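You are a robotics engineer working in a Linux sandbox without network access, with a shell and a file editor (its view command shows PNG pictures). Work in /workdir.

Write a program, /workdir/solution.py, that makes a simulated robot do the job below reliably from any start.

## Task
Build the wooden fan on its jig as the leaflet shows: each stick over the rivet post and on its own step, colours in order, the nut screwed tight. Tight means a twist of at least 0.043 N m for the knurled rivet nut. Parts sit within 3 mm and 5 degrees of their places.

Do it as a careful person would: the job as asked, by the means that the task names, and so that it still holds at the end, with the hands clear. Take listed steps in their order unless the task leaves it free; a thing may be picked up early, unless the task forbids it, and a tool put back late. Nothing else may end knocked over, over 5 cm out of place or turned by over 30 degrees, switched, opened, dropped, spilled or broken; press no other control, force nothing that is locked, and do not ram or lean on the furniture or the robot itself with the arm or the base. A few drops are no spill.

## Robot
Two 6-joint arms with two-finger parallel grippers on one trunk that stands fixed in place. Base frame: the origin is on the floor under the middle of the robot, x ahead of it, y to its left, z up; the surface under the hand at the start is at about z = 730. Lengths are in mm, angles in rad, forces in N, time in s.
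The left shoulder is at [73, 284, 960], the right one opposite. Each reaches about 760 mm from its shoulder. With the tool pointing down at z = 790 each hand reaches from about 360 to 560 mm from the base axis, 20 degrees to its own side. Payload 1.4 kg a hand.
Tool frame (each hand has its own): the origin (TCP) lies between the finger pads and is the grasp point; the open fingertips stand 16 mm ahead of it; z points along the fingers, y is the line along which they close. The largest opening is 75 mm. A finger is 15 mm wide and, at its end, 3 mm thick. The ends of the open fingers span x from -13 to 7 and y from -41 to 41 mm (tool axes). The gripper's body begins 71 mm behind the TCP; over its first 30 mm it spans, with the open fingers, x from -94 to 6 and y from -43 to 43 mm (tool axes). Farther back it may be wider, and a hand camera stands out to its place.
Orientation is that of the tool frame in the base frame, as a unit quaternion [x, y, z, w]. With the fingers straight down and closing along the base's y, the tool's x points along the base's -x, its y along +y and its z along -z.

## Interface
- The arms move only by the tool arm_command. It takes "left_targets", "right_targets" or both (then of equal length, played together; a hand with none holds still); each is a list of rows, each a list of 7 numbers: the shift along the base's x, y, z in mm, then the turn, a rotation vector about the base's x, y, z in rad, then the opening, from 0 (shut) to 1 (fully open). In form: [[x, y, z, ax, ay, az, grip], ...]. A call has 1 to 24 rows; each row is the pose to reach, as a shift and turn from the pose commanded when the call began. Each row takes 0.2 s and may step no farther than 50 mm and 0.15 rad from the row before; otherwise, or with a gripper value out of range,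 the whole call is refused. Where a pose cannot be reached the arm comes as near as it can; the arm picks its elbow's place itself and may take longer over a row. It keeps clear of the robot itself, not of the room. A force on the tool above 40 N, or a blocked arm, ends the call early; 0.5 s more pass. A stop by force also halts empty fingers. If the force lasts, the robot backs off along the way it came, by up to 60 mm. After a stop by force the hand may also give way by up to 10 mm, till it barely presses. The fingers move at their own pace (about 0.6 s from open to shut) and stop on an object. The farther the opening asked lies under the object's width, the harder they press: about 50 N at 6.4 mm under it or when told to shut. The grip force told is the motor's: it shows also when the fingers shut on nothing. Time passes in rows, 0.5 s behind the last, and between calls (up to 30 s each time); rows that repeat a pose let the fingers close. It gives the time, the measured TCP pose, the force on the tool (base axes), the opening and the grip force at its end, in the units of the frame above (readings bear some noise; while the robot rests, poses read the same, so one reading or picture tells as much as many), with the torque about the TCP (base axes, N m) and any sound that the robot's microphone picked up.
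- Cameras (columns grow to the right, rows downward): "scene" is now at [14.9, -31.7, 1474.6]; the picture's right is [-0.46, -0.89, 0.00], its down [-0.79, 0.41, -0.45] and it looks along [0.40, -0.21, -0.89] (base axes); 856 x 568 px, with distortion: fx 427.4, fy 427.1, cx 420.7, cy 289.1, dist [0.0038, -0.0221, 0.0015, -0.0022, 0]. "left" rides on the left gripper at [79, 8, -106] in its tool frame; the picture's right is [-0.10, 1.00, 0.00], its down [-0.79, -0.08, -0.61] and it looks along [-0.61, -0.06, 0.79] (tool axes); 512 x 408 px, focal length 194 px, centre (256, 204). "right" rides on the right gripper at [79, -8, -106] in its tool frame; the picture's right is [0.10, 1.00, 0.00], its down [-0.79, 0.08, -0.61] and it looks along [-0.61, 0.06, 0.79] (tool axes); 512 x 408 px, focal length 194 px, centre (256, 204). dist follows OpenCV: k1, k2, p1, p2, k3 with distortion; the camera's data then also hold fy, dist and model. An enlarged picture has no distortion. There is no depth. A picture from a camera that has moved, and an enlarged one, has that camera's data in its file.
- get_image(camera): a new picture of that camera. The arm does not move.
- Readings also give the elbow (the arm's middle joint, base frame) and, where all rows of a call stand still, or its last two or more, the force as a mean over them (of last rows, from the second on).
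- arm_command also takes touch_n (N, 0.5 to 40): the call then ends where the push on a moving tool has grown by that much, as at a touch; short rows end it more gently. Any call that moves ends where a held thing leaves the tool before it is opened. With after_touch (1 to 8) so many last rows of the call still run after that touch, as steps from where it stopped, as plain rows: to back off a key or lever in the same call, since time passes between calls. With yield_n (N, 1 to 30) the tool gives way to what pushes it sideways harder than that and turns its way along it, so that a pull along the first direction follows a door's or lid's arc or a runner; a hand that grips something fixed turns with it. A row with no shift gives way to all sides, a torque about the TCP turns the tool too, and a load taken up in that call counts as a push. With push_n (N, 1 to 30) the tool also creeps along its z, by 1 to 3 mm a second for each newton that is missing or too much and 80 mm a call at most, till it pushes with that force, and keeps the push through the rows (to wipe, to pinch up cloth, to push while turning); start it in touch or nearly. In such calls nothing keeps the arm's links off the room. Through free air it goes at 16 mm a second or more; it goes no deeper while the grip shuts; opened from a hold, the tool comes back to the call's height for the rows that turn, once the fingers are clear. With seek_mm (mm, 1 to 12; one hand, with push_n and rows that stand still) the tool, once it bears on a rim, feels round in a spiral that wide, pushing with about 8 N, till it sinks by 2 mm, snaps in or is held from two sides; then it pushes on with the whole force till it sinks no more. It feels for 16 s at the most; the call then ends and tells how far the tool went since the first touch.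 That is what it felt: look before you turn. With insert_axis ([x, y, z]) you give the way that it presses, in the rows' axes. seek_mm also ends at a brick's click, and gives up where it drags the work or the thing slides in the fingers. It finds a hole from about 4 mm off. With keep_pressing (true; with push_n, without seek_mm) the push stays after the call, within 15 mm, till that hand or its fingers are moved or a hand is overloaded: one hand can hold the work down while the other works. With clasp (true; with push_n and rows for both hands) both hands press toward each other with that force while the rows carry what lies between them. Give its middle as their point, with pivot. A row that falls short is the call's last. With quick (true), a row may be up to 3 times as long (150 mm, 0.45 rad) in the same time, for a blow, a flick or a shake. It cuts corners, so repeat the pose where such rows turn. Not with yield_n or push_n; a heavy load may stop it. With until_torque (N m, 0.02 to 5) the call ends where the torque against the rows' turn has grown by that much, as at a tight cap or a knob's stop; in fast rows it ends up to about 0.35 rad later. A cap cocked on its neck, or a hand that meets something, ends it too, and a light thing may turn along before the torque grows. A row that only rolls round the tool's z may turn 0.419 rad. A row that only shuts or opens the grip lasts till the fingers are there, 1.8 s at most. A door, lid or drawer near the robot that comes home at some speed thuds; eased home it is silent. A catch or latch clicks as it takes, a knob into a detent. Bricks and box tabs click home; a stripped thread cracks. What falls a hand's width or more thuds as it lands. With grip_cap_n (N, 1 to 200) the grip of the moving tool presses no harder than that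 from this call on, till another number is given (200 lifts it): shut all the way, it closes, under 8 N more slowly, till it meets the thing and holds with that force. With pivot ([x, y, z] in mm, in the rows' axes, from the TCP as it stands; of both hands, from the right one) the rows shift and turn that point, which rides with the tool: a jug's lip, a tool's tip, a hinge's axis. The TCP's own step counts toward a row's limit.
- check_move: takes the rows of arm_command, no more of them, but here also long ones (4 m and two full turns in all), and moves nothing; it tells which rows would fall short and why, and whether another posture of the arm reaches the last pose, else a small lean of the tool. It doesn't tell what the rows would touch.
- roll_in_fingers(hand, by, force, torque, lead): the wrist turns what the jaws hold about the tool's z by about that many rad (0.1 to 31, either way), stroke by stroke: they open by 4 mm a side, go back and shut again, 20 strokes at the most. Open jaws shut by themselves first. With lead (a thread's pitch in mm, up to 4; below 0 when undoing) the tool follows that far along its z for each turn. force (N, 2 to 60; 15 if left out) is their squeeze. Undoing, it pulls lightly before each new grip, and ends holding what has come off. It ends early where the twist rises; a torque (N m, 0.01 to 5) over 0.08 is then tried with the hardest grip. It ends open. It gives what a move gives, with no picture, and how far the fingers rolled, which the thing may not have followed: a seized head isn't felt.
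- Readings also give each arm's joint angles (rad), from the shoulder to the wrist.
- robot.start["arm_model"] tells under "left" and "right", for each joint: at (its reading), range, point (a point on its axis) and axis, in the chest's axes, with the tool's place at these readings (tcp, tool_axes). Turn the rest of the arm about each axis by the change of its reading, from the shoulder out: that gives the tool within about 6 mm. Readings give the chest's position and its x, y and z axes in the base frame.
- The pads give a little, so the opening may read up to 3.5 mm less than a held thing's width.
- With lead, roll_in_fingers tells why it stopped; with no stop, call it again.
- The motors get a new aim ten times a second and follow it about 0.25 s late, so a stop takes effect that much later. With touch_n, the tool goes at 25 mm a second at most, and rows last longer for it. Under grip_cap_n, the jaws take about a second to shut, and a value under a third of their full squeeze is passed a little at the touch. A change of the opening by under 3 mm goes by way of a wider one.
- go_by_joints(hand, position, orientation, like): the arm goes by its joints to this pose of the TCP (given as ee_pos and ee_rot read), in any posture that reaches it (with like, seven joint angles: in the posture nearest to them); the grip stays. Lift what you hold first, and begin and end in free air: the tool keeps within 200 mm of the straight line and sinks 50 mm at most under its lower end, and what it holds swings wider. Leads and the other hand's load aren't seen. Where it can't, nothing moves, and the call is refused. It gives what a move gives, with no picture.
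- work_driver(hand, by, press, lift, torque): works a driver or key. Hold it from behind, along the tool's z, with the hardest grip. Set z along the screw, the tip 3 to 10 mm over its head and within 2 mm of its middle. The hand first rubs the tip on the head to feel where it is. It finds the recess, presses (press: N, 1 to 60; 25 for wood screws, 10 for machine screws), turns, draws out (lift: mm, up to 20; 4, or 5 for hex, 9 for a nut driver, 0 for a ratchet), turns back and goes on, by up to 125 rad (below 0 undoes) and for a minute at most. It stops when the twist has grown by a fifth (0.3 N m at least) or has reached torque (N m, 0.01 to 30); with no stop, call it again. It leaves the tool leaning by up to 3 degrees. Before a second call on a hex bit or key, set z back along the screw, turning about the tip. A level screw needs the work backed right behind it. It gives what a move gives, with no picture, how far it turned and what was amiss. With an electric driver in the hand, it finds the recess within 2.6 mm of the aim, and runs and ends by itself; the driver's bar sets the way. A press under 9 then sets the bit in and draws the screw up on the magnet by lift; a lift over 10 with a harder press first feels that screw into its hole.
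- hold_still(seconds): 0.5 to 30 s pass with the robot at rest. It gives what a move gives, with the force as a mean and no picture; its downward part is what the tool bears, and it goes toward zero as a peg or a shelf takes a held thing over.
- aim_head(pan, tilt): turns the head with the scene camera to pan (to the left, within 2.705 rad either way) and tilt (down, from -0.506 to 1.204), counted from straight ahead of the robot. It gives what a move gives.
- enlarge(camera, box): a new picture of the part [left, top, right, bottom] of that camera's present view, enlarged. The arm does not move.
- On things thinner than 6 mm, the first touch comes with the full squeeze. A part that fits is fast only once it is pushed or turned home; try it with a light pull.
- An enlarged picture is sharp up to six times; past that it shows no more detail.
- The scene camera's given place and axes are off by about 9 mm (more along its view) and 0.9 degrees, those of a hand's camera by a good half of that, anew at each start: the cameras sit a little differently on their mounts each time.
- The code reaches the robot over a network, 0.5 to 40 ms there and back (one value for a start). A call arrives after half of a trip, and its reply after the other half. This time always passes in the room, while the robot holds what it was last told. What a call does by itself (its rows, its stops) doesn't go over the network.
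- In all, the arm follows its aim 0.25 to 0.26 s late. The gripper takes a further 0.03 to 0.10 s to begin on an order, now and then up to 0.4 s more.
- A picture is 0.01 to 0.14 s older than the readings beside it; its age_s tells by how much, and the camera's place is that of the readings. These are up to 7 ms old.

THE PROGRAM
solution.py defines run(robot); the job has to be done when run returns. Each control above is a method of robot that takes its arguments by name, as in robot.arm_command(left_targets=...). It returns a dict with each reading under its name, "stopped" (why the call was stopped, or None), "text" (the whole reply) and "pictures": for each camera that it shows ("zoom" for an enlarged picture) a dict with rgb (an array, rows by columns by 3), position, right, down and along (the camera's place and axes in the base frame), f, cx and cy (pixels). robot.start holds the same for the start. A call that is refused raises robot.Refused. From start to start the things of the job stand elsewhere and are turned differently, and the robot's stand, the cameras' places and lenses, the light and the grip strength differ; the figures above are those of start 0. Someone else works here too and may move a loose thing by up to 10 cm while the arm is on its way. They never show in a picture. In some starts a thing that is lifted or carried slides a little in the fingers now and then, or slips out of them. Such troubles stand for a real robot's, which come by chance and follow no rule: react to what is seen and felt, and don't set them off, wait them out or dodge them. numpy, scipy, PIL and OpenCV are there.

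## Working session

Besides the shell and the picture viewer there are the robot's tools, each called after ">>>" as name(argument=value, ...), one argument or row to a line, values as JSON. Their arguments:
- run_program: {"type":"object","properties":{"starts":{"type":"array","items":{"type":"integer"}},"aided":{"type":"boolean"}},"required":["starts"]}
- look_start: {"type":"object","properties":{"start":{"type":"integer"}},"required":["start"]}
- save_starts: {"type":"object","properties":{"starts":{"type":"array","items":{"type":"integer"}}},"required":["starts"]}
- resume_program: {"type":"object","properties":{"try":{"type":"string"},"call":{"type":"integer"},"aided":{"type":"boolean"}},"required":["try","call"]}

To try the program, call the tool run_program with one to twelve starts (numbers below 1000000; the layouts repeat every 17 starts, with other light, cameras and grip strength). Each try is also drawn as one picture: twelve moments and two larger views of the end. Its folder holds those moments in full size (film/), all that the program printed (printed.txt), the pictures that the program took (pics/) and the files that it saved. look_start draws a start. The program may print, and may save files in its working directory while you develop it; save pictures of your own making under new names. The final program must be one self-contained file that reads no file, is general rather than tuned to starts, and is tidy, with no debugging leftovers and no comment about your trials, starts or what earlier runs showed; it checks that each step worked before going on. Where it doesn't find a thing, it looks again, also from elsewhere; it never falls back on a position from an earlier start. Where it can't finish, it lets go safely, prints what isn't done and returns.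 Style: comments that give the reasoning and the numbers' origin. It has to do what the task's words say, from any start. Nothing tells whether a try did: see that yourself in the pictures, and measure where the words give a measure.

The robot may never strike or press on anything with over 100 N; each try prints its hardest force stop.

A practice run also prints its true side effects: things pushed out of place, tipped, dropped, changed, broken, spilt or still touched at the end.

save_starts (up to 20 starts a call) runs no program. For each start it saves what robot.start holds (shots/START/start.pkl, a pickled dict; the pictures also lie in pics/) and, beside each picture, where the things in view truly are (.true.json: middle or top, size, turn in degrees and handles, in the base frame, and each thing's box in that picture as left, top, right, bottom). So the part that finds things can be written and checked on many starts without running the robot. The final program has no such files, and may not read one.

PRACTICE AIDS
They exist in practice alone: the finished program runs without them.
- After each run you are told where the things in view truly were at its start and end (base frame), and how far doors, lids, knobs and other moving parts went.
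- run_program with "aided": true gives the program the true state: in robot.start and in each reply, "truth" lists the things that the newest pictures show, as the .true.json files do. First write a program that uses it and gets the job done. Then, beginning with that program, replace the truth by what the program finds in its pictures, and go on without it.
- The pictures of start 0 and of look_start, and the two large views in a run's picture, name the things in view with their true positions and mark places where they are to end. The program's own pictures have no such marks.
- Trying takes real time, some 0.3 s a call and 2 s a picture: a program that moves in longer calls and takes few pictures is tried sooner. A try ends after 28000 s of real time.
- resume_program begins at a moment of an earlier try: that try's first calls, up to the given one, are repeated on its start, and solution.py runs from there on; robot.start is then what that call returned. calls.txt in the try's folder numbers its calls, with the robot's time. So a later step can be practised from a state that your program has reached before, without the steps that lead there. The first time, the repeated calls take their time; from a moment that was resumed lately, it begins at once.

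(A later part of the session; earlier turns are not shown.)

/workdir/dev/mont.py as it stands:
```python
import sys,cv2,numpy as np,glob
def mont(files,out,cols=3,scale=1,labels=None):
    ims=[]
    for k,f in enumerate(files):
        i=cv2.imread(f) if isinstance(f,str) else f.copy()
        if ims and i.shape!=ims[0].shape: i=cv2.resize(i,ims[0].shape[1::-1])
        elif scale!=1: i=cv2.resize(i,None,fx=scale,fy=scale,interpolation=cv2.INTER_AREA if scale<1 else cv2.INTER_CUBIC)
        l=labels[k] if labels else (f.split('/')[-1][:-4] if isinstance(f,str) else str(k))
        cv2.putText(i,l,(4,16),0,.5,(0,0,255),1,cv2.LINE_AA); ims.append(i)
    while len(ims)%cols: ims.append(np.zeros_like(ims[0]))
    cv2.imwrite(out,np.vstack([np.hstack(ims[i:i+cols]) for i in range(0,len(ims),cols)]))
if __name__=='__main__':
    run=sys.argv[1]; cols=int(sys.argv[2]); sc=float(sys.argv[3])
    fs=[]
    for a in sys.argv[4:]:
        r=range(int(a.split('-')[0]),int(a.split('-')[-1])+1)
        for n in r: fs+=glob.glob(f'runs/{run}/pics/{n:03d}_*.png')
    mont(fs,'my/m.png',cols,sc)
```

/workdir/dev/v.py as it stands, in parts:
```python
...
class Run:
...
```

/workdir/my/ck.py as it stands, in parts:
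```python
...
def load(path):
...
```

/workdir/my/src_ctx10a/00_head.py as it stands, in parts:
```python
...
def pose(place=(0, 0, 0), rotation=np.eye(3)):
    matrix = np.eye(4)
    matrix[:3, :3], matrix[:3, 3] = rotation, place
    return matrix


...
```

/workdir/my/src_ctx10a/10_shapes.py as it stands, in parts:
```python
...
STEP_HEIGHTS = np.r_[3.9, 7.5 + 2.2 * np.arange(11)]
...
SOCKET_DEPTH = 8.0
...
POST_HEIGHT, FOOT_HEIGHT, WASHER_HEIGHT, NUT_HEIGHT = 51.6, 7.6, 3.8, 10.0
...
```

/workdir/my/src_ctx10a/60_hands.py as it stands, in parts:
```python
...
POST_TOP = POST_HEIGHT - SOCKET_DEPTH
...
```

```bash
cd /workdir; cat dev/v.py | head -30; ls runs/038_start228/pics | awk -F_ '$1>=770 && $1<=845' | tr '\n' ' '; python3 dev/v.py 038_start228 4 0.5 c790-803 c818-841; cp my/m.png my/m228a.png; python3 dev/v.py 038_start232 4 0.5 c835-866; cp my/m.png my/m232a.png
```

```text
"""viewer: v.py RUN cols scale items...   items: c43 (picture of call 43), c40-50, f12 (fit overlay), f12-15"""
import zlib, sys, glob, json, pickle, re, os
sys.path.insert(0, '/workdir/dev')
from mont import mont
exec(''.join(open(f).read() for f in sorted(glob.glob('/workdir/src/*.py'))))
np.set_printoptions(precision=2, suppress=True, linewidth=200)
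src = open('/workdir/dev/wrap.py').read(); exec(src[src.index('def overlay'):src.index('_best_fit =')]); exec(src[src.index('def dg'):src.index('class _Robot')])
class Run:
    def __init__(s, name):
        s.dir = glob.glob(f'/workdir/runs/{name}')[0]
        s.fits = pickle.load(open(s.dir + '/fits.pkl', 'rb')) if os.path.exists(s.dir + '/fits.pkl') else []
        fs = sorted(glob.glob(s.dir + '/pics/*zoom.png'), key=lambda f: int(f.split('/')[-1].split('_')[0]))
        calls = [int(l.split()[0].rstrip(':.')) for l in open(s.dir + '/calls.txt') if 'enlarge' in l]
        s.files = dict(zip(calls[::-1], fs[::-1]))
        s.files.update({int(f.split('pano')[-1][:-4]): f for f in glob.glob(s.dir + '/pano*.jpg')})
    def picture(s, call):
        f = s.files[call]; d = json.load(open(f[:-4] + '.json')); d['rgb'] = cv2.imread(f)[:, :, ::-1].copy(); return Picture(d)
    def fit(s, n):
        d = s.fits[n]; vs = []
        for num, cam, free in d['views']:
            v = View(s.picture(num), cam); v.free = np.unpackbits(np.frombuffer(zlib.decompress(free), np.uint8) if isinstance(free, bytes) else free).reshape(v.free.shape); vs.append(v)
        return vs, (Shape(d['shape'], d.get('bodies') or (), spacing=.8) if d['name'] == 'other' else globals()[d['name'] + '_KIND'].shape), d
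if __name__ == '__main__':
    ims, lab = [], []; r = Run(sys.argv[1])
    for a in sys.argv[4:]:
        if a[0] not in 'cf': r = Run(a); continue
        lo, hi = int(a[1:].split('-')[0]), int(a[1:].split('-')[-1])
        for n in range(lo, hi + 1):
            if a[0] == 'c':
                if n in r.files: ims.append((np.clip((cv2.imread(r.files[n]) / 255) ** .75 * 1.1, 0, 1) * 255).astype(np.uint8)); lab.append(f'c{n}')
771_zoom.json 771_zoom.png 773_zoom.json 773_zoom.png 778_zoom.json 778_zoom.png 779_zoom.json 779_zoom.png 780_zoom.json 780_zoom.png 782_zoom.json 782_zoom.png 785_zoom.json 785_zoom.png 788_zoom.json 788_zoom.png 791_zoom.json 791_zoom.png 792_zoom.json 792_zoom.png 796_zoom.json 796_zoom.png 799_zoom.json 799_zoom.png 801_zoom.json 801_zoom.png 804_zoom.json 804_zoom.png 809_zoom.json 809_zoom.png 810_zoom.json 810_zoom.png 812_zoom.json 812_zoom.png 813_zoom.json 813_zoom.png 814_zoom.json 814_zoom.png 816_zoom.json 816_zoom.png 817_zoom.json 817_zoom.png 818_zoom.json 818_zoom.png 820_zoom.json 820_zoom.png 821_zoom.json 821_zoom.png 822_zoom.json 822_zoom.png 824_zoom.json 824_zoom.png 826_zoom.json 826_zoom.png 827_zoom.json 827_zoom.png 836_zoom.json 836_zoom.png 837_zoom.json 837_zoom.png 845_zoom.json 845_zoom.png 
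```

View /workdir/my/m228a.png

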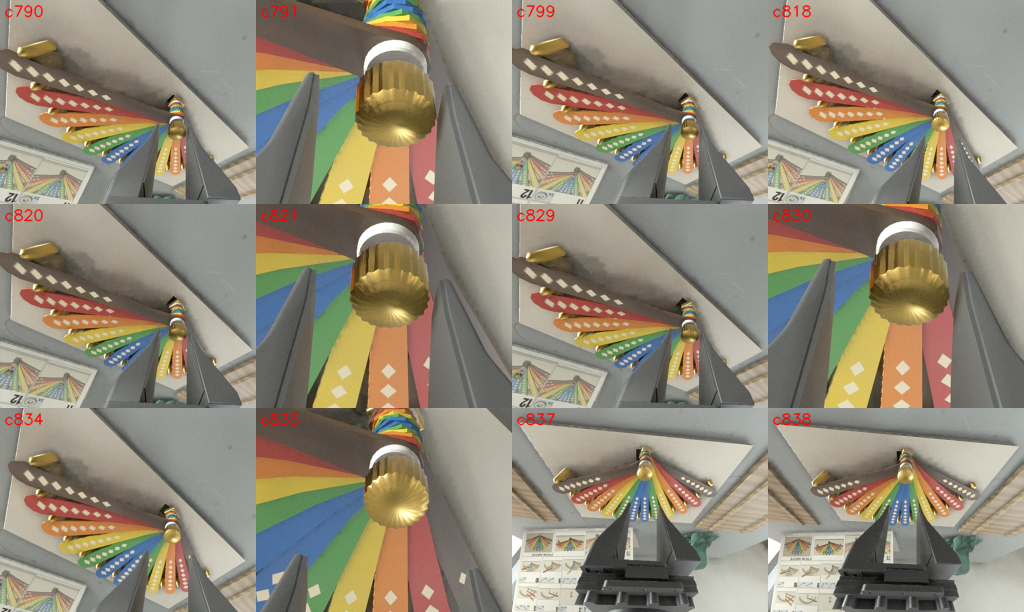

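View /workdir/my/m232a.png

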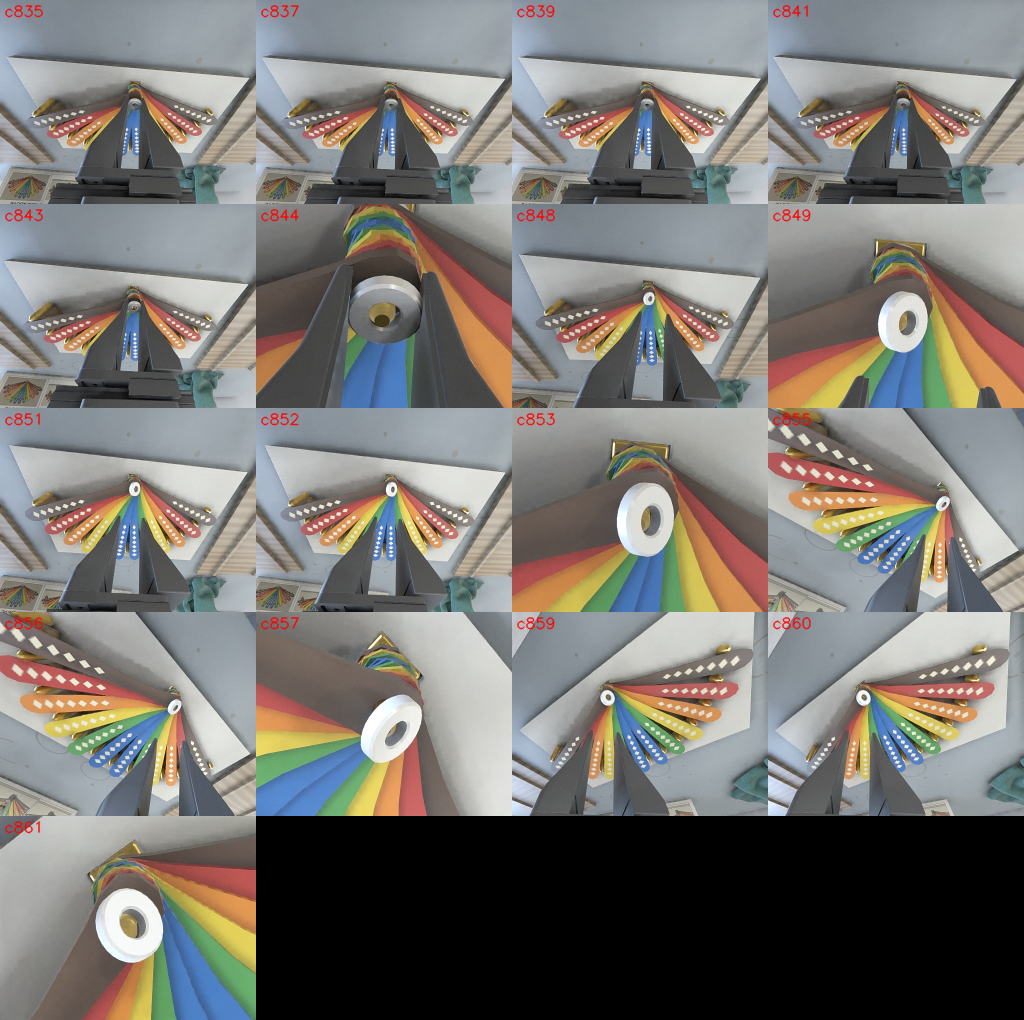

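```bash
cd /workdir; python3 dev/v.py 038_start228 5 0.5 c705-792; cp my/m.png my/m228a.png; python3 dev/v.py 038_start232 3 0.8 c828-834 c843-849; cp my/m.png my/m232a.png; sed -n 700,792p runs/038_start228/calls.txt | awk '{printf "%s:%s:%s ", $1,$2,substr($4,1,3)}'; echo; sed -n 825,850p runs/038_start232/calls.txt | awk '{printf "%s:%s:%s ", $1,$2,substr($4,1,3)}'
```

```text
700:967.4:go_ 701:969.7:arm 702:969.8:get 703:969.8:enl 704:969.8:enl 705:969.9:enl 706:969.9:enl 707:969.9:enl 708:970.0:enl 709:970.0:enl 710:970.0:enl 711:970.1:enl 712:970.1:enl 713:970.1:enl 714:970.2:enl 715:977.8:arm 716:977.8:enl 717:981.2:arm 718:981.2:enl 719:984.8:arm 720:984.9:enl 721:986.0:arm 722:987.0:arm 723:992.3:arm 724:993.1:arm 725:993.1:enl 726:993.5:enl 727:993.5:enl 728:997.1:arm 729:997.1:enl 730:1000.9:arm 731:1002.1:arm 732:1002.1:enl 733:1006.1:arm 734:1007.3:arm 735:1007.3:enl 736:1011.3:arm 737:1012.4:arm 738:1012.5:enl 739:1012.8:enl 740:1016.5:arm 741:1017.7:arm 742:1017.7:enl 743:1021.7:arm 744:1022.9:arm 745:1022.9:enl 746:1027.0:arm 747:1027.0:enl 748:1030.8:arm 749:1031.9:arm 750:1032.0:enl 751:1035.6:arm 752:1036.7:arm 753:1037.8:arm 754:1039.8:arm 755:1039.8:enl 756:1040.2:enl 757:1043.0:arm 758:1043.0:enl 759:1043.4:enl 760:1043.7:enl 761:1046.3:arm 762:1046.3:enl 763:1046.7:enl 764:1047.0:enl 765:1050.8:arm 766:1050.9:enl 767:1051.3:enl 768:1051.7:enl 769:1055.5:arm 770:1055.5:enl 771:1059.4:arm 772:1059.4:enl 773:1059.7:enl 774:1063.5:arm 775:1064.7:arm 776:1066.2:arm 777:1071.5:arm 778:1073.3:arm 779:1074.4:arm 780:1078.3:arm 781:1078.4:enl 782:1078.5:enl 783:1082.3:arm 784:1083.4:arm 785:1085.0:arm 786:1090.4:arm 787:1092.3:arm 788:1093.7:arm 789:1097.7:arm 790:1097.7:enl 791:1098.0:enl 792:1101.8:arm 
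825:1095.6:enl 826:1099.2:arm 827:1099.2:enl 828:1100.4:arm 829:1101.3:arm 830:1106.1:arm 831:1106.1:enl 832:1106.2:enl 833:1106.2:enl 834:1109.6:arm 835:1109.6:enl 836:1113.2:arm 837:1113.3:enl 838:1116.9:arm 839:1116.9:enl 840:1120.5:arm 841:1120.5:enl 842:1122.1:arm 843:1122.2:enl 844:1122.2:enl 845:1123.2:arm 846:1124.3:arm 847:1126.3:arm 848:1126.3:enl 849:1126.4:enl 850:1127.8:arm 
```

View /workdir/my/m228a.png

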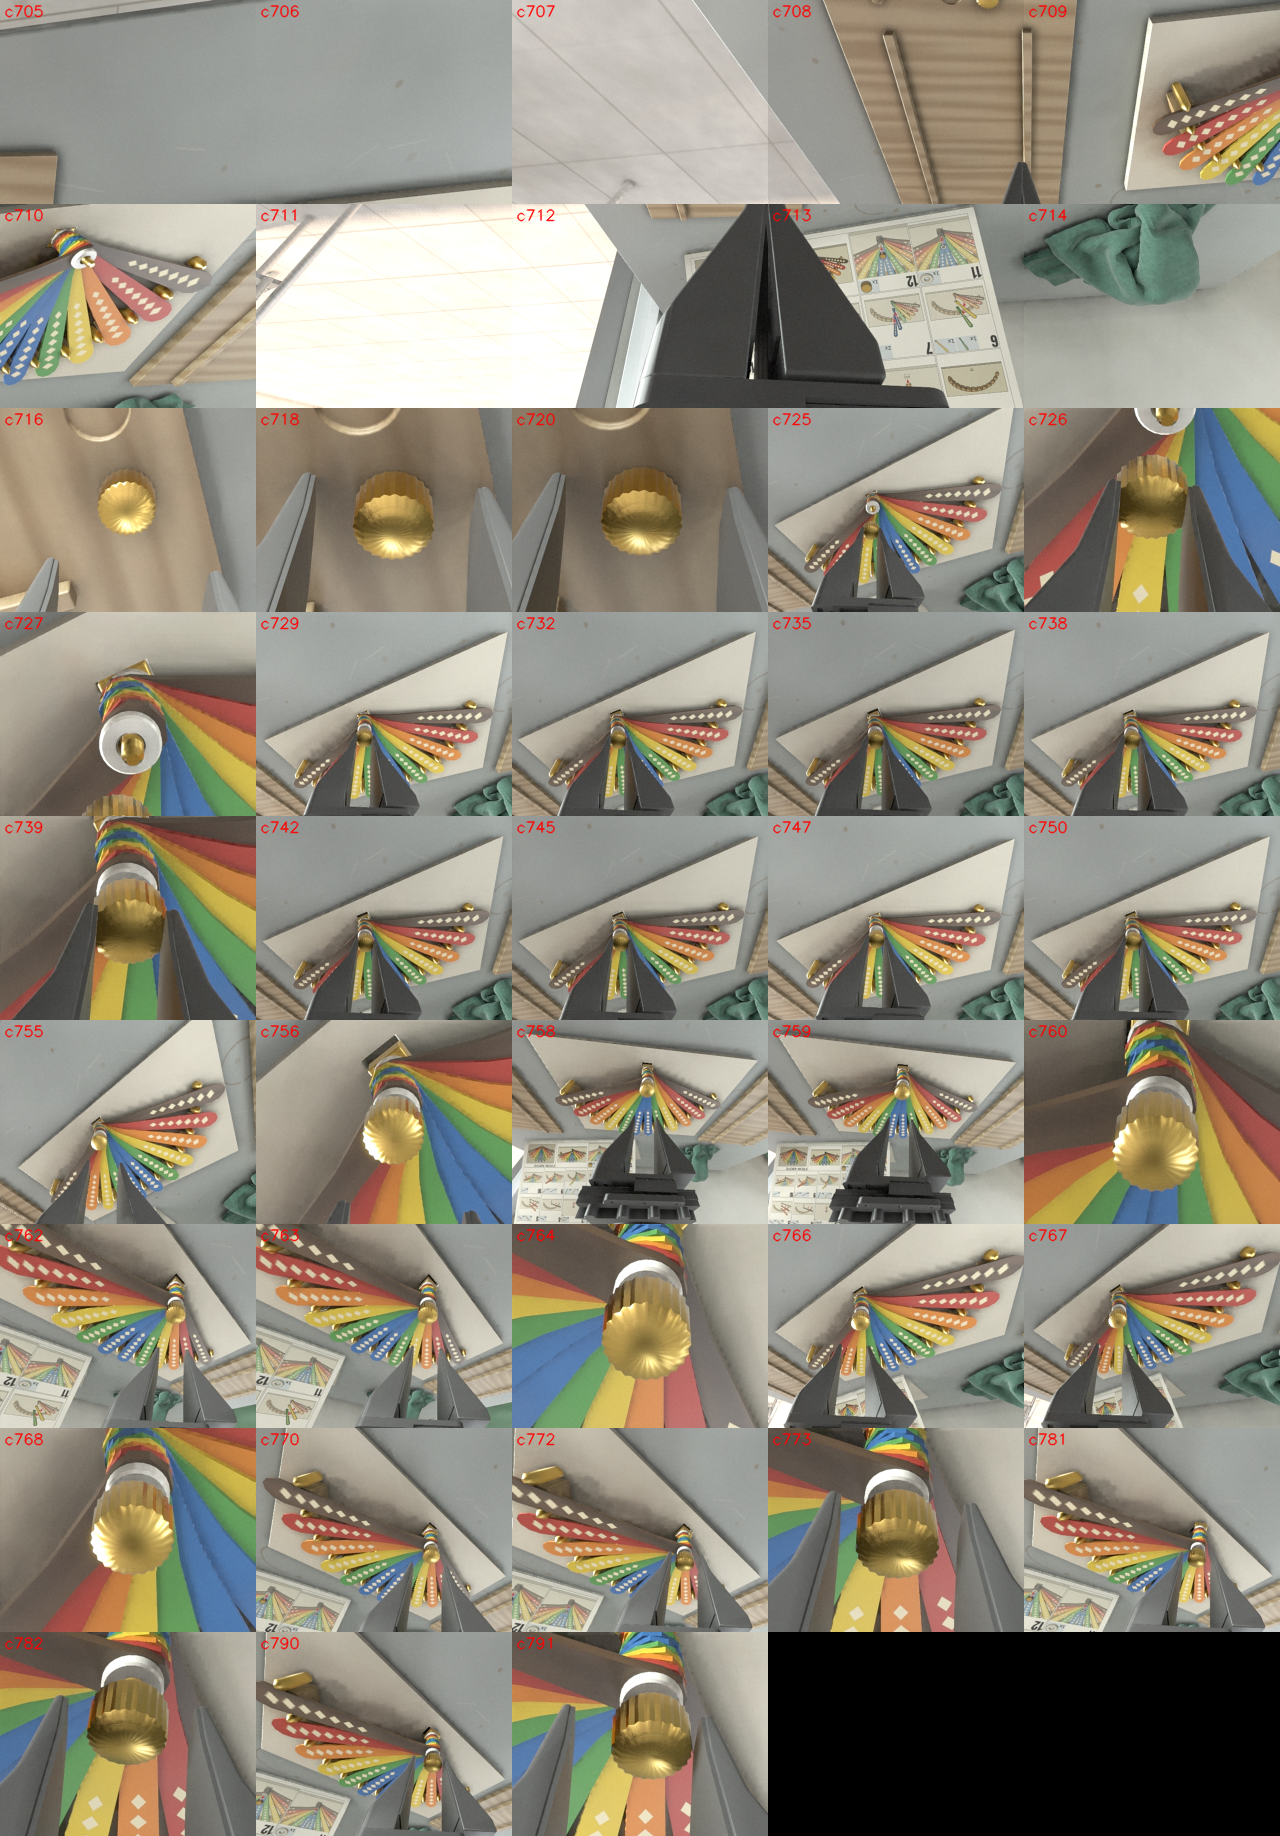

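View /workdir/my/m232a.png

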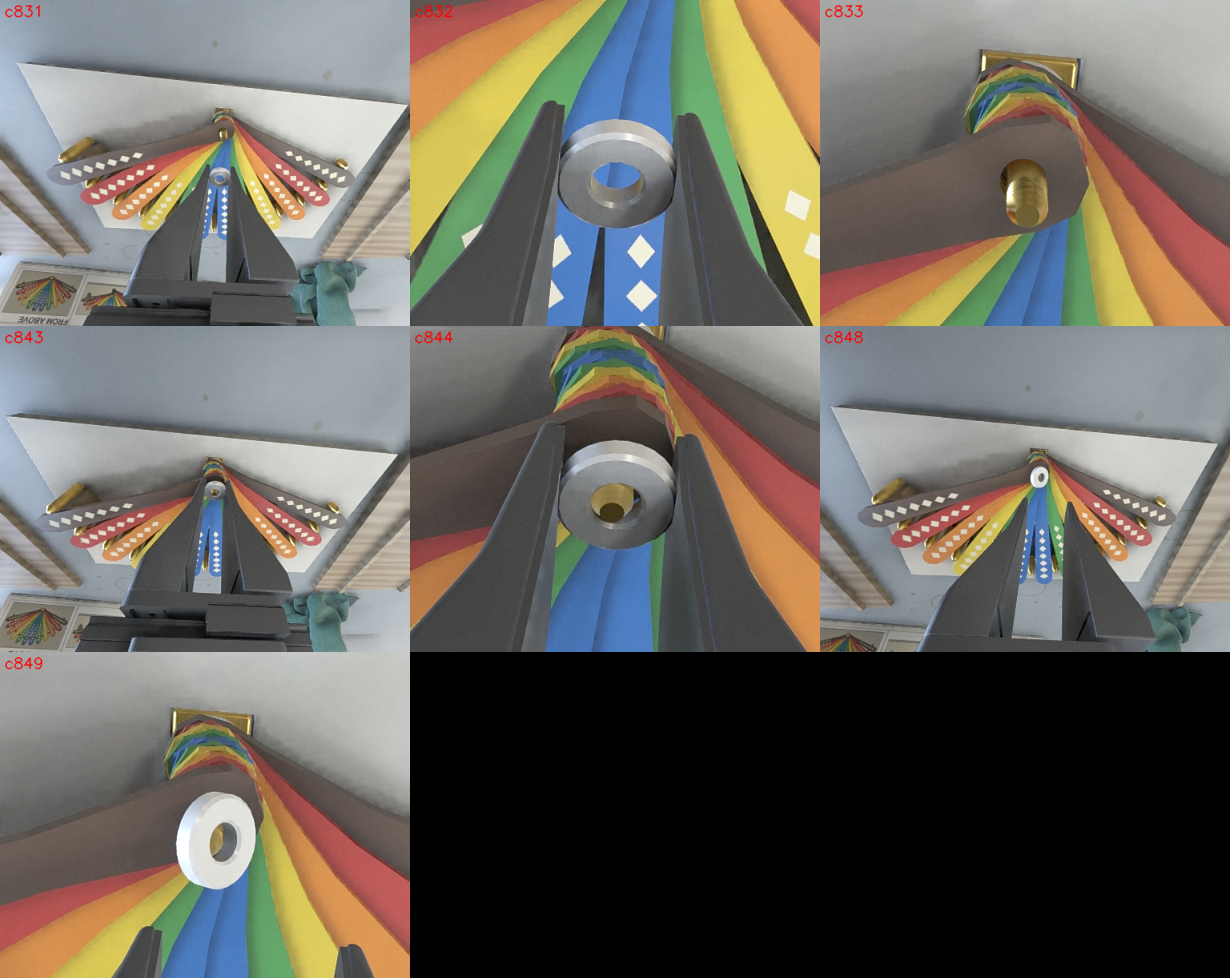

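```bash
cd /workdir; cat src/30_arm* src/35_kinds*
```

```text
# ------------------------------------------------------------------------------------------
# An arm. Its links are those of robot.start["arm_model"].
# ------------------------------------------------------------------------------------------

SHOULDER_OUT, UPPER_ARM, FOREARM, WRIST_LINK = 20.0, 264.0, 252.2, 74.0
DOWN = pose(rotation=np.diag([-1.0, 1.0, -1.0]))
WRIST = np.array([-44.0, 0.0, -166.35])  # where the last two axes cross, in tool axes
# Swing, shoulder, elbow (0 is straight), wrist pitch, wrist roll, spin: offset and axis of each.
CHAIN = [(0 * Z, Z), (SHOULDER_OUT * X, Y), (UPPER_ARM * Z, Y), (FOREARM * Z, Y),
         (-WRIST_LINK * Z, X), (0 * Z, Z)]
LOWEST = np.array([-2.5, -1.5, 0.12, -4.4, -1.5, -2.04])
HIGHEST = np.array([2.5, 2.0, 2.8, -1.38, 1.5, 2.04])
FRICTION = np.array([5.0, 22.0, 10.0, 9.5, 11.0, 9.0]) * 1e-3  # how far a moving joint trails
OPENING = 75.0


def hand(place, yaw=0.0, pitch=0.0, roll=0.0):
    """A tool pose, fingers down. Yaw is where the camera faces; pitch leans the fingers that way."""
    return pose(place, turn(yaw * Z) @ turn(-pitch * Y) @ turn(roll * X)) @ DOWN


class Arm:
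    """Moves by true poses: the joints' offsets and what they leave over are learnt from pictures."""

    def __init__(self, robot, side):
        self.robot, self.side = robot, side
        self.sign = 1 if side == "left" else -1
        self.base = np.array([60.0, 300.0 * self.sign, 960.0])
        # Errors: those of the joints, a lasting step of the wrist, and one that holds for this posture.
        self.offsets, self.shift, self.leftover = np.zeros((3, 6))
        self.landings = np.zeros((0, 2, 6))  # of each: the joints, and how far they trailed
        self.led = np.zeros(6)  # by how much the command led the joints in the last of them
        self.opening, self.held, self.other, self.calibrated = OPENING, None, None, False
        self.rest = hand(self.base + [200, 0, 30])
        self.room = 0.0  # how far outward of the shoulder the room is known to be free
        self.shunned = []  # the tool poses that have led to a setback
        self.read(robot.start)
        self.sent, self.seen_at = self.forward(self.joints), self.joints
        data = robot.start["pictures"][side]
        axes = Rotation.from_matrix(np.array([data["right"], data["down"], data["along"]]).T)
        self.mount = inverse(self.sent) @ pose(data["position"], axes.as_matrix())
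        self.lens = Picture(data)

    def links(self, joints):
        frames = [pose(self.base)]
        for (offset, axis), angle in zip(CHAIN, joints):
            frames.append(frames[-1] @ pose(offset, turn(angle * axis)))
        return frames[1:]

    def forward(self, joints):
        return self.links(joints)[-1] @ DOWN @ pose(-WRIST)

    def solve(self, tools):
        """The joint angles for a tool pose, or for many; the elbow comes out straight if too far."""
        x, y, z = np.moveaxis(tools[..., :3, :3] @ WRIST + tools[..., :3, 3] - self.base, -1, 0)
        swing = np.arctan2(y, x)
        east, north, upward = np.moveaxis((tools @ DOWN)[..., :3, :3], (-2, -1), (0, 1))
        outward = np.cos(swing) * east + np.sin(swing) * north
        sideways = np.cos(swing) * north - np.sin(swing) * east
        tilt = np.arctan2(outward[2], upward[2])
        out = np.hypot(x, y) - SHOULDER_OUT + WRIST_LINK * np.sin(tilt)
        up = z + WRIST_LINK * np.cos(tilt)
        cosine = (out ** 2 + up ** 2 - UPPER_ARM ** 2 - FOREARM ** 2) / (2 * UPPER_ARM * FOREARM)
        elbow = np.arccos(np.clip(cosine, -1, 1))
        shoulder = np.arctan2(out, up) - np.arctan2(FOREARM * np.sin(elbow),
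                                                    UPPER_ARM + FOREARM * np.cos(elbow))
        return np.stack([swing, shoulder, elbow, tilt - shoulder - elbow,
                         -np.arcsin(np.clip(sideways[2], -1, 1)),
                         np.arctan2(sideways[0], sideways[1])], axis=-1)

    def joints_for(self, tool):
        """What the joints read when the tool truly has this pose."""
        wrist = stepped(tool @ pose(WRIST), -self.shift - self.leftover)
        return self.solve(wrist @ pose(-WRIST)) - self.offsets

    @property
    def place(self):
        """The true pose of the tool."""
        wrist = self.forward(self.joints + self.offsets) @ pose(WRIST)
        return stepped(wrist, self.shift + self.leftover) @ pose(-WRIST)

    def leverage(self, point, joints=None):
        """The step that a point riding on the tool takes for a change of the three errors."""
        frames = self.links(self.joints + self.offsets if joints is None else joints)
        hinges = [(frame[:3, :3] @ axis, frame[:3, 3]) for frame, (_, axis) in zip(frames, CHAIN)]
        hinges += [(axis, frames[-1][:3, 3]) for axis in (X, Y, Z)]
        turns = np.array([np.r_[np.cross(axis, point - at), axis] for axis, at in hinges]).T
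        return np.c_[turns[:, :6], np.tile(np.c_[np.eye(6, 3), turns[:, 6:]], 2)]

    def read(self, reply):
        names = "ee_pos", "ee_rot", "joint angles", "grip_width", "torque"
        position, orientation, angles, self.width, torque = (reply[f"{self.side}_{name}"] for name in names)
        self.reading = {"position": position, "orientation": orientation, "like": angles}
        self.joints = self.solve(pose(position, Rotation.from_quat(orientation).as_matrix()))
        self.twist = torque[2]

    def regain(self):
        """Rows count from the commanded pose, which no reading shows; this sets it anew."""
        here = self.forward(self.joints)
        self.read(self.robot.go_by_joints(hand=self.side, **self.reading))
        self.sent = here

    def play(self, path, **options):
        """Runs through a list of joint angles, with more rows between those that lie far apart."""
        poses, last = [], self.solve(self.sent)
        for joints in np.clip(path, LOWEST, HIGHEST):
            gap = step_between(self.forward(last), self.forward(joints))
            rows = int(max(length(gap[:3]) / 40, length(gap[3:]) / 0.125)) + 1
            poses += [self.forward(last + (joints - last) * k / rows) for k in range(1, rows + 1)]
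            last = joints
        for first in range(0, len(poses), 24):
            part = poses[first:first + 24]
            rows = [[*step_between(self.sent, row).tolist(), self.opening / OPENING] for row in part]
            reply = self.robot.arm_command(**{self.side + "_targets": rows}, **options)
            self.read(reply)
            self.sent = part[-1]
            if reply["stopped"] or "out of reach" in reply["text"]:
                self.sent = self.forward(self.joints)
                if "left the tool" not in reply["text"]:
                    self.shunned.append(self.forward(last + self.offsets))
                raise Trouble(f"the {self.side} arm fell short: {reply['stopped'] or 'out of reach'}")

    def lead(self, joints):
        """How far the command has to lead moving joints. It varies with the arm and with its reach."""
        postures, trails = self.landings.transpose(1, 0, 2)
        weights = np.exp(-(length((postures - joints)[:, 1:4]) / 0.5) ** 2)
        return (2 * FRICTION + weights @ trails) / (2 + weights.sum())

    def line(self, start, end, stride):
        step = step_between(start, end)
        rows = int(length(step[:3]) / stride) + 1
        return np.array([self.joints_for(stepped(start, step * k / rows)) for k in range(rows + 1)])

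    def move(self, tool, stride=15.0):
        """Goes straight to a pose near by, to within a few millimetres."""
        path = self.line(self.place, tool, stride)
        self.play(path[1:] + np.clip((path[-1] - path[0]) / FRICTION, -1, 1) * self.lead(path[-1]))

    def travel(self, tool, height):
        """Goes up to a height, across, and down to a pose."""
        start = self.place
        over = [raised(end, max(0.0, height - end[2, 3])) for end in (start, tool)]
        first, last = map(self.joints_for, over)
        gap = step_between(*over)
        rows = int(max(length(gap[:3]) / 35, np.abs(last - first).max() / 0.11,
                       length(gap[3:]) / 0.11)) + 1
        path = list(self.line(start, over[0], 20)[1:])
        for share in np.arange(1, rows + 1) / rows:
            between = self.forward(first + share * (last - first))
            between[2, 3] = (1 - share) * self.forward(first)[2, 3] + share * self.forward(last)[2, 3]
            path.append(self.solve(clear_of_stand(between)))
        path += list(self.line(over[1], tool, 20)[1:])
        self.play(path + [path[-1] + np.sign(last - first) * self.lead(path[-1])])

    def settle(self, tool, rise=20.0):
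        """Comes down on a pose to within a millimetre.

        Friction and play leave a joint anywhere within a band. So each joint is first drawn
        back, and then all move steadily one way, led by just what they trail.
        """
        path = self.line(raised(tool, rise), tool, 2.5)
        if np.any(path < LOWEST) or np.any(path > HIGHEST):
            raise Trouble(f"the {self.side} arm does not reach there")
        ways = np.where(path[-1] < path[0], -1, 1)
        ways[[0, 4, 5]] = 1  # these hardly turn on the way down
        lead, back = ways * self.lead(path[-1]), path[0] - ways * (2 * FRICTION + 0.007)
        lift = self.line(self.place, raised(self.place, max(0.0, rise + tool[2, 3] - self.place[2, 3])), 15)
        self.play([*lift[1:], back, back, *(path + lead), path[-1] + lead])
        trails = ways * (path[-1] + lead - self.joints)
        if np.abs(trails - FRICTION).max() < 0.016:  # more than that is not friction: the hand touches
            self.landings = np.vstack([self.landings, [[self.joints, trails]]])
        if 2 < self.place[2, 3] - tool[2, 3] < 9:
            self.make_up(tool)
        self.led = self.solve(self.sent) - path[-1]

    def make_up(self, tool):
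        """Adds to the command what the joints still lack, up to some 9 mm or 10 N."""
        lacking = np.clip(self.joints_for(tool) - self.joints, -0.02, 0.02)
        self.play(self.solve(self.sent) + np.outer([0.5, 1, 1], lacking))

    def sink(self, tool, stride=2.5):
        """Goes on down from where settle has left the joints."""
        path = self.line(self.place, tool, stride)
        self.play(np.vstack([path[1:], path[-1]]) + self.led)

    def follow(self, path):
        """Runs through closely spaced joint angles, each joint led by its friction."""
        path = path + np.clip(np.gradient(path, axis=0) / 0.002, -1, 1) * self.lead(path[len(path) // 2])
        self.play([*path[1:], path[-1], path[-1]])

    def swing(self, axis, grip, start, end):
        """Turns the hand about an upright axis; gives the pose aimed at."""
        yaws = np.linspace(start, end, int(abs(end - start) / 0.11) + 2)
        tools = [axis @ level(yaw=yaw) @ grip for yaw in yaws]
        self.follow(np.array([self.joints_for(tool) for tool in tools]))
        return tools[-1]

    def set_fingers(self, opening, squeeze=200):
        self.opening = float(opening)
        self.play([self.solve(self.sent)] * 2, grip_cap_n=squeeze)

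    def photograph(self, points, margin=6.0):
        """An enlarged picture that holds these points with a margin in mm, as far as it can."""
        whole = View(self.lens, self.place @ self.mount)
        pixels, rim = whole.project(points), margin * whole.scale(points)[:, None]
        size = np.array(whole.free.shape[::-1])
        low = np.clip((pixels - rim).min(axis=0), 0, size)
        high = np.clip((pixels + rim).max(axis=0), 0, size)
        half = size / 2 * max(((high - low) / size).max(), 1 / 6)  # sharp up to six times
        middle = np.clip((low + high) / 2, half, size - half)
        box = [int(round(edge)) for edge in (*(middle - half), *(middle + half))]
        return Picture(self.robot.enlarge(camera=self.side, box=box)["pictures"]["zoom"])

    def panorama(self):
        """The camera's view down to the palm, pieced together from four times enlarged tiles."""
        whole = self.robot.get_image(camera=self.side)["pictures"][self.side]["rgb"]
        high, wide = whole.shape[0] // 4, whole.shape[1] // 4
        tiles, rows = [], [[], [], []]
        for row, column in np.ndindex(3, 4):
            left, top = column * wide, row * high
            box = [left, top, left + wide, top + high]
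            tiles.append(self.robot.enlarge(camera=self.side, box=box)["pictures"]["zoom"])
            # Each picture sets its own exposure.
            gain = whole[top:top + high, left:left + wide].mean() / tiles[-1]["rgb"].mean()
            rows[row].append(gain * tiles[-1]["rgb"])
        return Picture({**tiles[0], "rgb": np.vstack([np.hstack(row) for row in rows])})


# ------------------------------------------------------------------------------------------
# The kinds of parts, and how each is held.
# ------------------------------------------------------------------------------------------

# Ways to take a part: an extra cost, a shift along its x, then the hand's yaw, pitch and roll in
# degrees. Leaning the hand buys reach. Turned round on a stick, it sees the hole only between its
# fingers. The shift is for a stick that has fallen across something.
ROUND_WAYS = [(0, 0, yaw, pitch, 0) for yaw in range(0, 360, 15) for pitch in range(-32, 33, 8)]
LYING_WAYS = [(0, 0, yaw, pitch, 0) for yaw in (0, 180) for pitch in range(-32, 25, 8)]
STICK_WAYS = [(yaw / 25 + abs(shift) / 5, shift, yaw, pitch, roll)
              for yaw in (0, 180) for pitch in range(-8, 25, 8)
              for shift, roll in [(-22, 0), (24, 0), *((0, roll) for roll in range(-15, 16, 5))]]
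# The tool poses that press the lowest edge of the shut fingertips on the origin, and their costs.
PRESSES = np.array([hand(0 * Z, yaw * DEGREE, pitch * DEGREE)
                    @ pose([-np.interp(pitch, (-1, 1), (TIP_BACK, TIP_FRONT)), 0, -TIP])
                    for _, _, yaw, pitch, _ in ROUND_WAYS])
PRESS_COSTS = (np.array(ROUND_WAYS)[:, 3] / 15) ** 2


class Kind:
    """A kind of part; lengths are in its own axes.

    bottom: the z of its underside. at, middle: the x and z where the pads bear. width: how wide
    it is there. ends: how low the fingertips go. folds: in how many turns about z it fits its place.
    """

    def __init__(self, shape, bottom, width=0.0, at=0.0, middle=0.0, ends=0.0, folds=1, ways=ROUND_WAYS):
        self.shape, self.bottom, self.width, self.folds = shape, bottom, width, folds
        self.at, self.middle, self.ends = at, middle, ends
        self.corners, self.patch = np.vstack(shape.bulk), ring(5.7, 0)  # patch: points that show its colour
        self.outline = along(contour(self.corners, 1000 * Z), 12)[:, :3]
        extra, self.shifts, _, pitches, self.rolls = np.array(ways).T
        self.costs = extra + (pitches / 11) ** 2 + (self.rolls / 7) ** 2
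        self.grips = np.array([pose(shift * X) @ self.grip(*np.radians(angles)) for _, shift, *angles in ways])

    def grip(self, yaw, pitch, roll):
        """The tool's pose in the part's axes."""
        end_width, slope = TIP_FRONT - TIP_BACK, np.tan(max(pitch, 1e-3))
        # A leaning finger meets the part only near the front corner of its end.
        depth = self.middle - self.ends
        behind = (min(depth / slope, end_width) - depth * slope) / 2
        corner = [-behind, 0, self.ends + end_width * np.sin(max(-pitch, 0))]
        return (level(self.at * X, yaw) @ pose(self.middle * Z, turn(roll * X)) @ pose(-self.middle * Z)
                @ hand(corner, 0, pitch) @ pose([-TIP_FRONT, 0, -TIP]))


class Toppled(Kind):
    """A part that has fallen over by an angle and lies along x, its origin on the floor under its middle.

    The hand can't lean far enough to stand it up fully, so it is set down with some lean left
    (degrees), from which it rights itself. at is the z of the upright part where the pads bear.
    slopes are the angles (degrees) at which it may lie, with one end on something higher.
    """

    def __init__(self, upright, angle, lean, at, ends, slopes=(0,)):
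        fall = pose(rotation=turn(angle * DEGREE * Y))
        middle = np.mean([body.mean(axis=0) for body in upright.shape.bodies], axis=0)
        fall[:3, 3] = -apply(fall, middle)[0], 0, -apply(fall, upright.corners)[:, 2].min()
        shape = Shape(bodies=[apply(fall, body) for body in upright.shape.bodies], spacing=0.8)
        x, _, z = apply(fall, at * Z)
        super().__init__(shape, 0.0, upright.width, x, z, ends, ways=LYING_WAYS)
        self.patch = np.vstack([(body + body.mean(axis=0)) / 2 for body in shape.bodies])
        back = pose(rotation=turn((lean - angle) * DEGREE * Y))
        corners = apply(back, self.corners)
        self.upright, self.stood = upright, pose(-corners[np.argmin(corners[:, 2])] * (X + Z)) @ back
        self.fall, self.slopes = fall, [pose(rotation=turn(slope * DEGREE * Y)) for slope in slopes]


def stick_kind(thickness):
    # Held at its narrow waist, the fingers stay clear of the rack's rail and near the hole.
    return Kind(stick_shape(thickness), -thickness, width=11.0, at=35.0, middle=-thickness / 2,
                ends=-thickness - 2.5, ways=STICK_WAYS)


JIG_KIND = Kind(jig_shape(), TABLE - PLATE)
STICK_KIND, GUARD_KIND = stick_kind(2.2), stick_kind(3.6)
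POST_KIND = Kind(POST, 0.0, width=5.8, middle=POST_HEIGHT - 12, ends=POST_HEIGHT - 20, folds=4)
WASHER_KIND = Kind(WASHER, -WASHER_HEIGHT, width=16.0, middle=-1.9, ends=-WASHER_HEIGHT - 1, folds=24)
NUT_KIND = Kind(NUT, -NUT_HEIGHT, width=18.5, middle=-3.0, ends=2.5 - NUT_HEIGHT, folds=24)
# By its centre of mass the post rights itself from 29 degrees, the nut from 58.
TOPPLED = {"post": Toppled(POST_KIND, angle=96.7, lean=12, at=38.0, ends=-2.5, slopes=(0, 12, -15)),
           "nut": Toppled(NUT_KIND, angle=90, lean=35, at=-4.0, ends=3.0)}
```

```bash
cd /workdir; cat > my/a228.py <<'EOF'
import sys; sys.path.insert(0,'/workdir/dev')
from v import *
r=Run('038_start228')
for c in (716,718,720,725,726,727,729,732,735,738,739,742,745,747,750,755):
    d=json.load(open(r.files[c][:-4]+'.json')); print(c,np.round(d['position'],1),np.round(d['along'],3))
def cam(c):
    d=json.load(open(r.files[c][:-4]+'.json'))
    return pose(d['position'],Rotation.from_matrix(np.array([d['right'],d['down'],d['along']]).T).as_matrix())
print(POST_TOP,SOCKET_DEPTH,NUT_HEIGHT,WASHER_HEIGHT,STEP_HEIGHTS)
EOF
python3 my/a228.py; grep -n "class View" -A32 src/20_vision*; grep -n "def best_fit" -A12 src/20_vision*; grep -n "def best_stroke" -A28 src/50_plan*; ls runs/038_start228 ; python3 dev/v.py 038_start228 3 0.85 c725-729 c732 c735 c738-739 c750 c756
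```

```text
716 [ 317.6 -396.1  915.1] [ 0.23  0.57 -0.79]
718 [ 318.3 -398.1  864.3] [ 0.23  0.58 -0.79]
720 [ 320.8 -398.6  864.3] [ 0.21  0.59 -0.78]
725 [355.    1.  926.6] [ 0.55 -0.24 -0.8 ]
726 [354.9   1.4 926.2] [ 0.55 -0.24 -0.8 ]
727 [354.9   1.4 926.2] [ 0.55 -0.24 -0.8 ]
729 [338.3  11.4 920.1] [ 0.58 -0.23 -0.78]
732 [338.7  11.2 926.8] [ 0.58 -0.23 -0.78]
735 [339.   11.8 926.4] [ 0.59 -0.23 -0.78]
738 [338.4  13.  926.5] [ 0.59 -0.23 -0.78]
739 [338.4  13.  926.5] [ 0.59 -0.23 -0.78]
742 [338.6  10.3 926.6] [ 0.59 -0.22 -0.78]
745 [337.8   9.4 926.6] [ 0.59 -0.21 -0.78]
747 [337.8  11.9 921.7] [ 0.58 -0.22 -0.78]
750 [338.7  10.4 927.3] [ 0.58 -0.22 -0.78]
755 [351.1  27.4 978.9] [ 0.52 -0.35 -0.78]
43.6 8.0 10.0 3.8 [ 3.9  7.5  9.7 11.9 14.1 16.3 18.5 20.7 22.9 25.1 27.3 29.5]
21:class View:
22-    """A picture, the camera's pose, and the parts of it that no known body hides."""
23-
24-    def __init__(self, picture, camera, bodies=(), margin=1.5):
25-        self.picture, self.camera, self.eye = picture, camera, camera[:3, 3]
26-        self.free = np.zeros(picture.rgb.shape[:2], np.uint8)
27-        self.free[3:-3, 3:-3] = 1
28-        for body in bodies:
29-            outline = cv2.convexHull(np.clip(self.project(body), -9000, 9000).astype(np.int32))
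30-            rim = 2 * margin * self.scale(body).min() + 2
31-            cv2.fillConvexPoly(self.free, outline, 0)
32-            cv2.polylines(self.free, [outline], True, 0, int(min(rim, 100)))
33-
34-    def scale(self, points):
35-        """Pixels for a millimetre at these points."""
36-        return self.picture.focal / np.maximum((points - self.eye) @ self.camera[:3, 2], 10)
37-
38-    def project(self, points):
39-        across = (points - self.eye) @ self.camera[:3, :2]
40-        return across * self.scale(points)[..., None] + self.picture.centre
41-
42-    def cell(self, pixels):
43-        """The row and column of each pixel; what lies outside falls on the hidden border."""
44-        rows, columns = self.free.shape
45-        return (np.clip(pixels[..., 1] + 0.5, 0, rows - 1).astype(int),
46-                np.clip(pixels[..., 0] + 0.5, 0, columns - 1).astype(int))
47-
48-    def sees(self, points):
49-        return self.free[self.cell(self.project(points))] > 0
50-
51-    def colour(self, points):
52-        return sample(self.picture.rgb, self.project(points))
53-
158:def best_fit(views, shape, place, prior, radius, yaws=(0.0,), keep=3, lift=0.0):
159-    """The best of the fits that start from the likeliest places within radius, at this lift."""
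160-    steps, grid = scan(views[0], shape, raised(place, lift), radius, yaws, keep)
161-    fits = [Fit(views, shape, place, prior, max(1.5, 2 * grid), step + lift * np.eye(6)[2]) for step in steps]
162-    return max(fits, key=lambda fit: fit.quality)
175:def best_stroke(arms, axis):
176-    """The arm, the grip and the yaws (from, to) for the easiest long turn about an upright axis."""
177-    yaws, strokes = np.arange(0, 540, 15) * DEGREE, []
178-    for arm in arms:
179-        for pitch in (-8, 0, 8, 16):
180-            grip = NUT_KIND.grip(0, pitch * DEGREE, 0)
181-            costs = strain(arm, np.array([axis @ level(yaw=yaw) @ grip for yaw in yaws]))
182-            strokes += [(costs[end:end + span + 1].max() + (pitch / 8) ** 2 + 50 / span,
183-                         arm, grip, yaws[end + span], yaws[end])
184-                        for end in range(24) for span in range(3, 12)]
185-    cost, *stroke = min(strokes, key=lambda stroke: stroke[0])
186-    if cost == np.inf:
187-        raise Trouble("neither arm can turn the nut")
188-    return stroke
calls.txt
film
film.png
pics
printed.txt
solution.py
```

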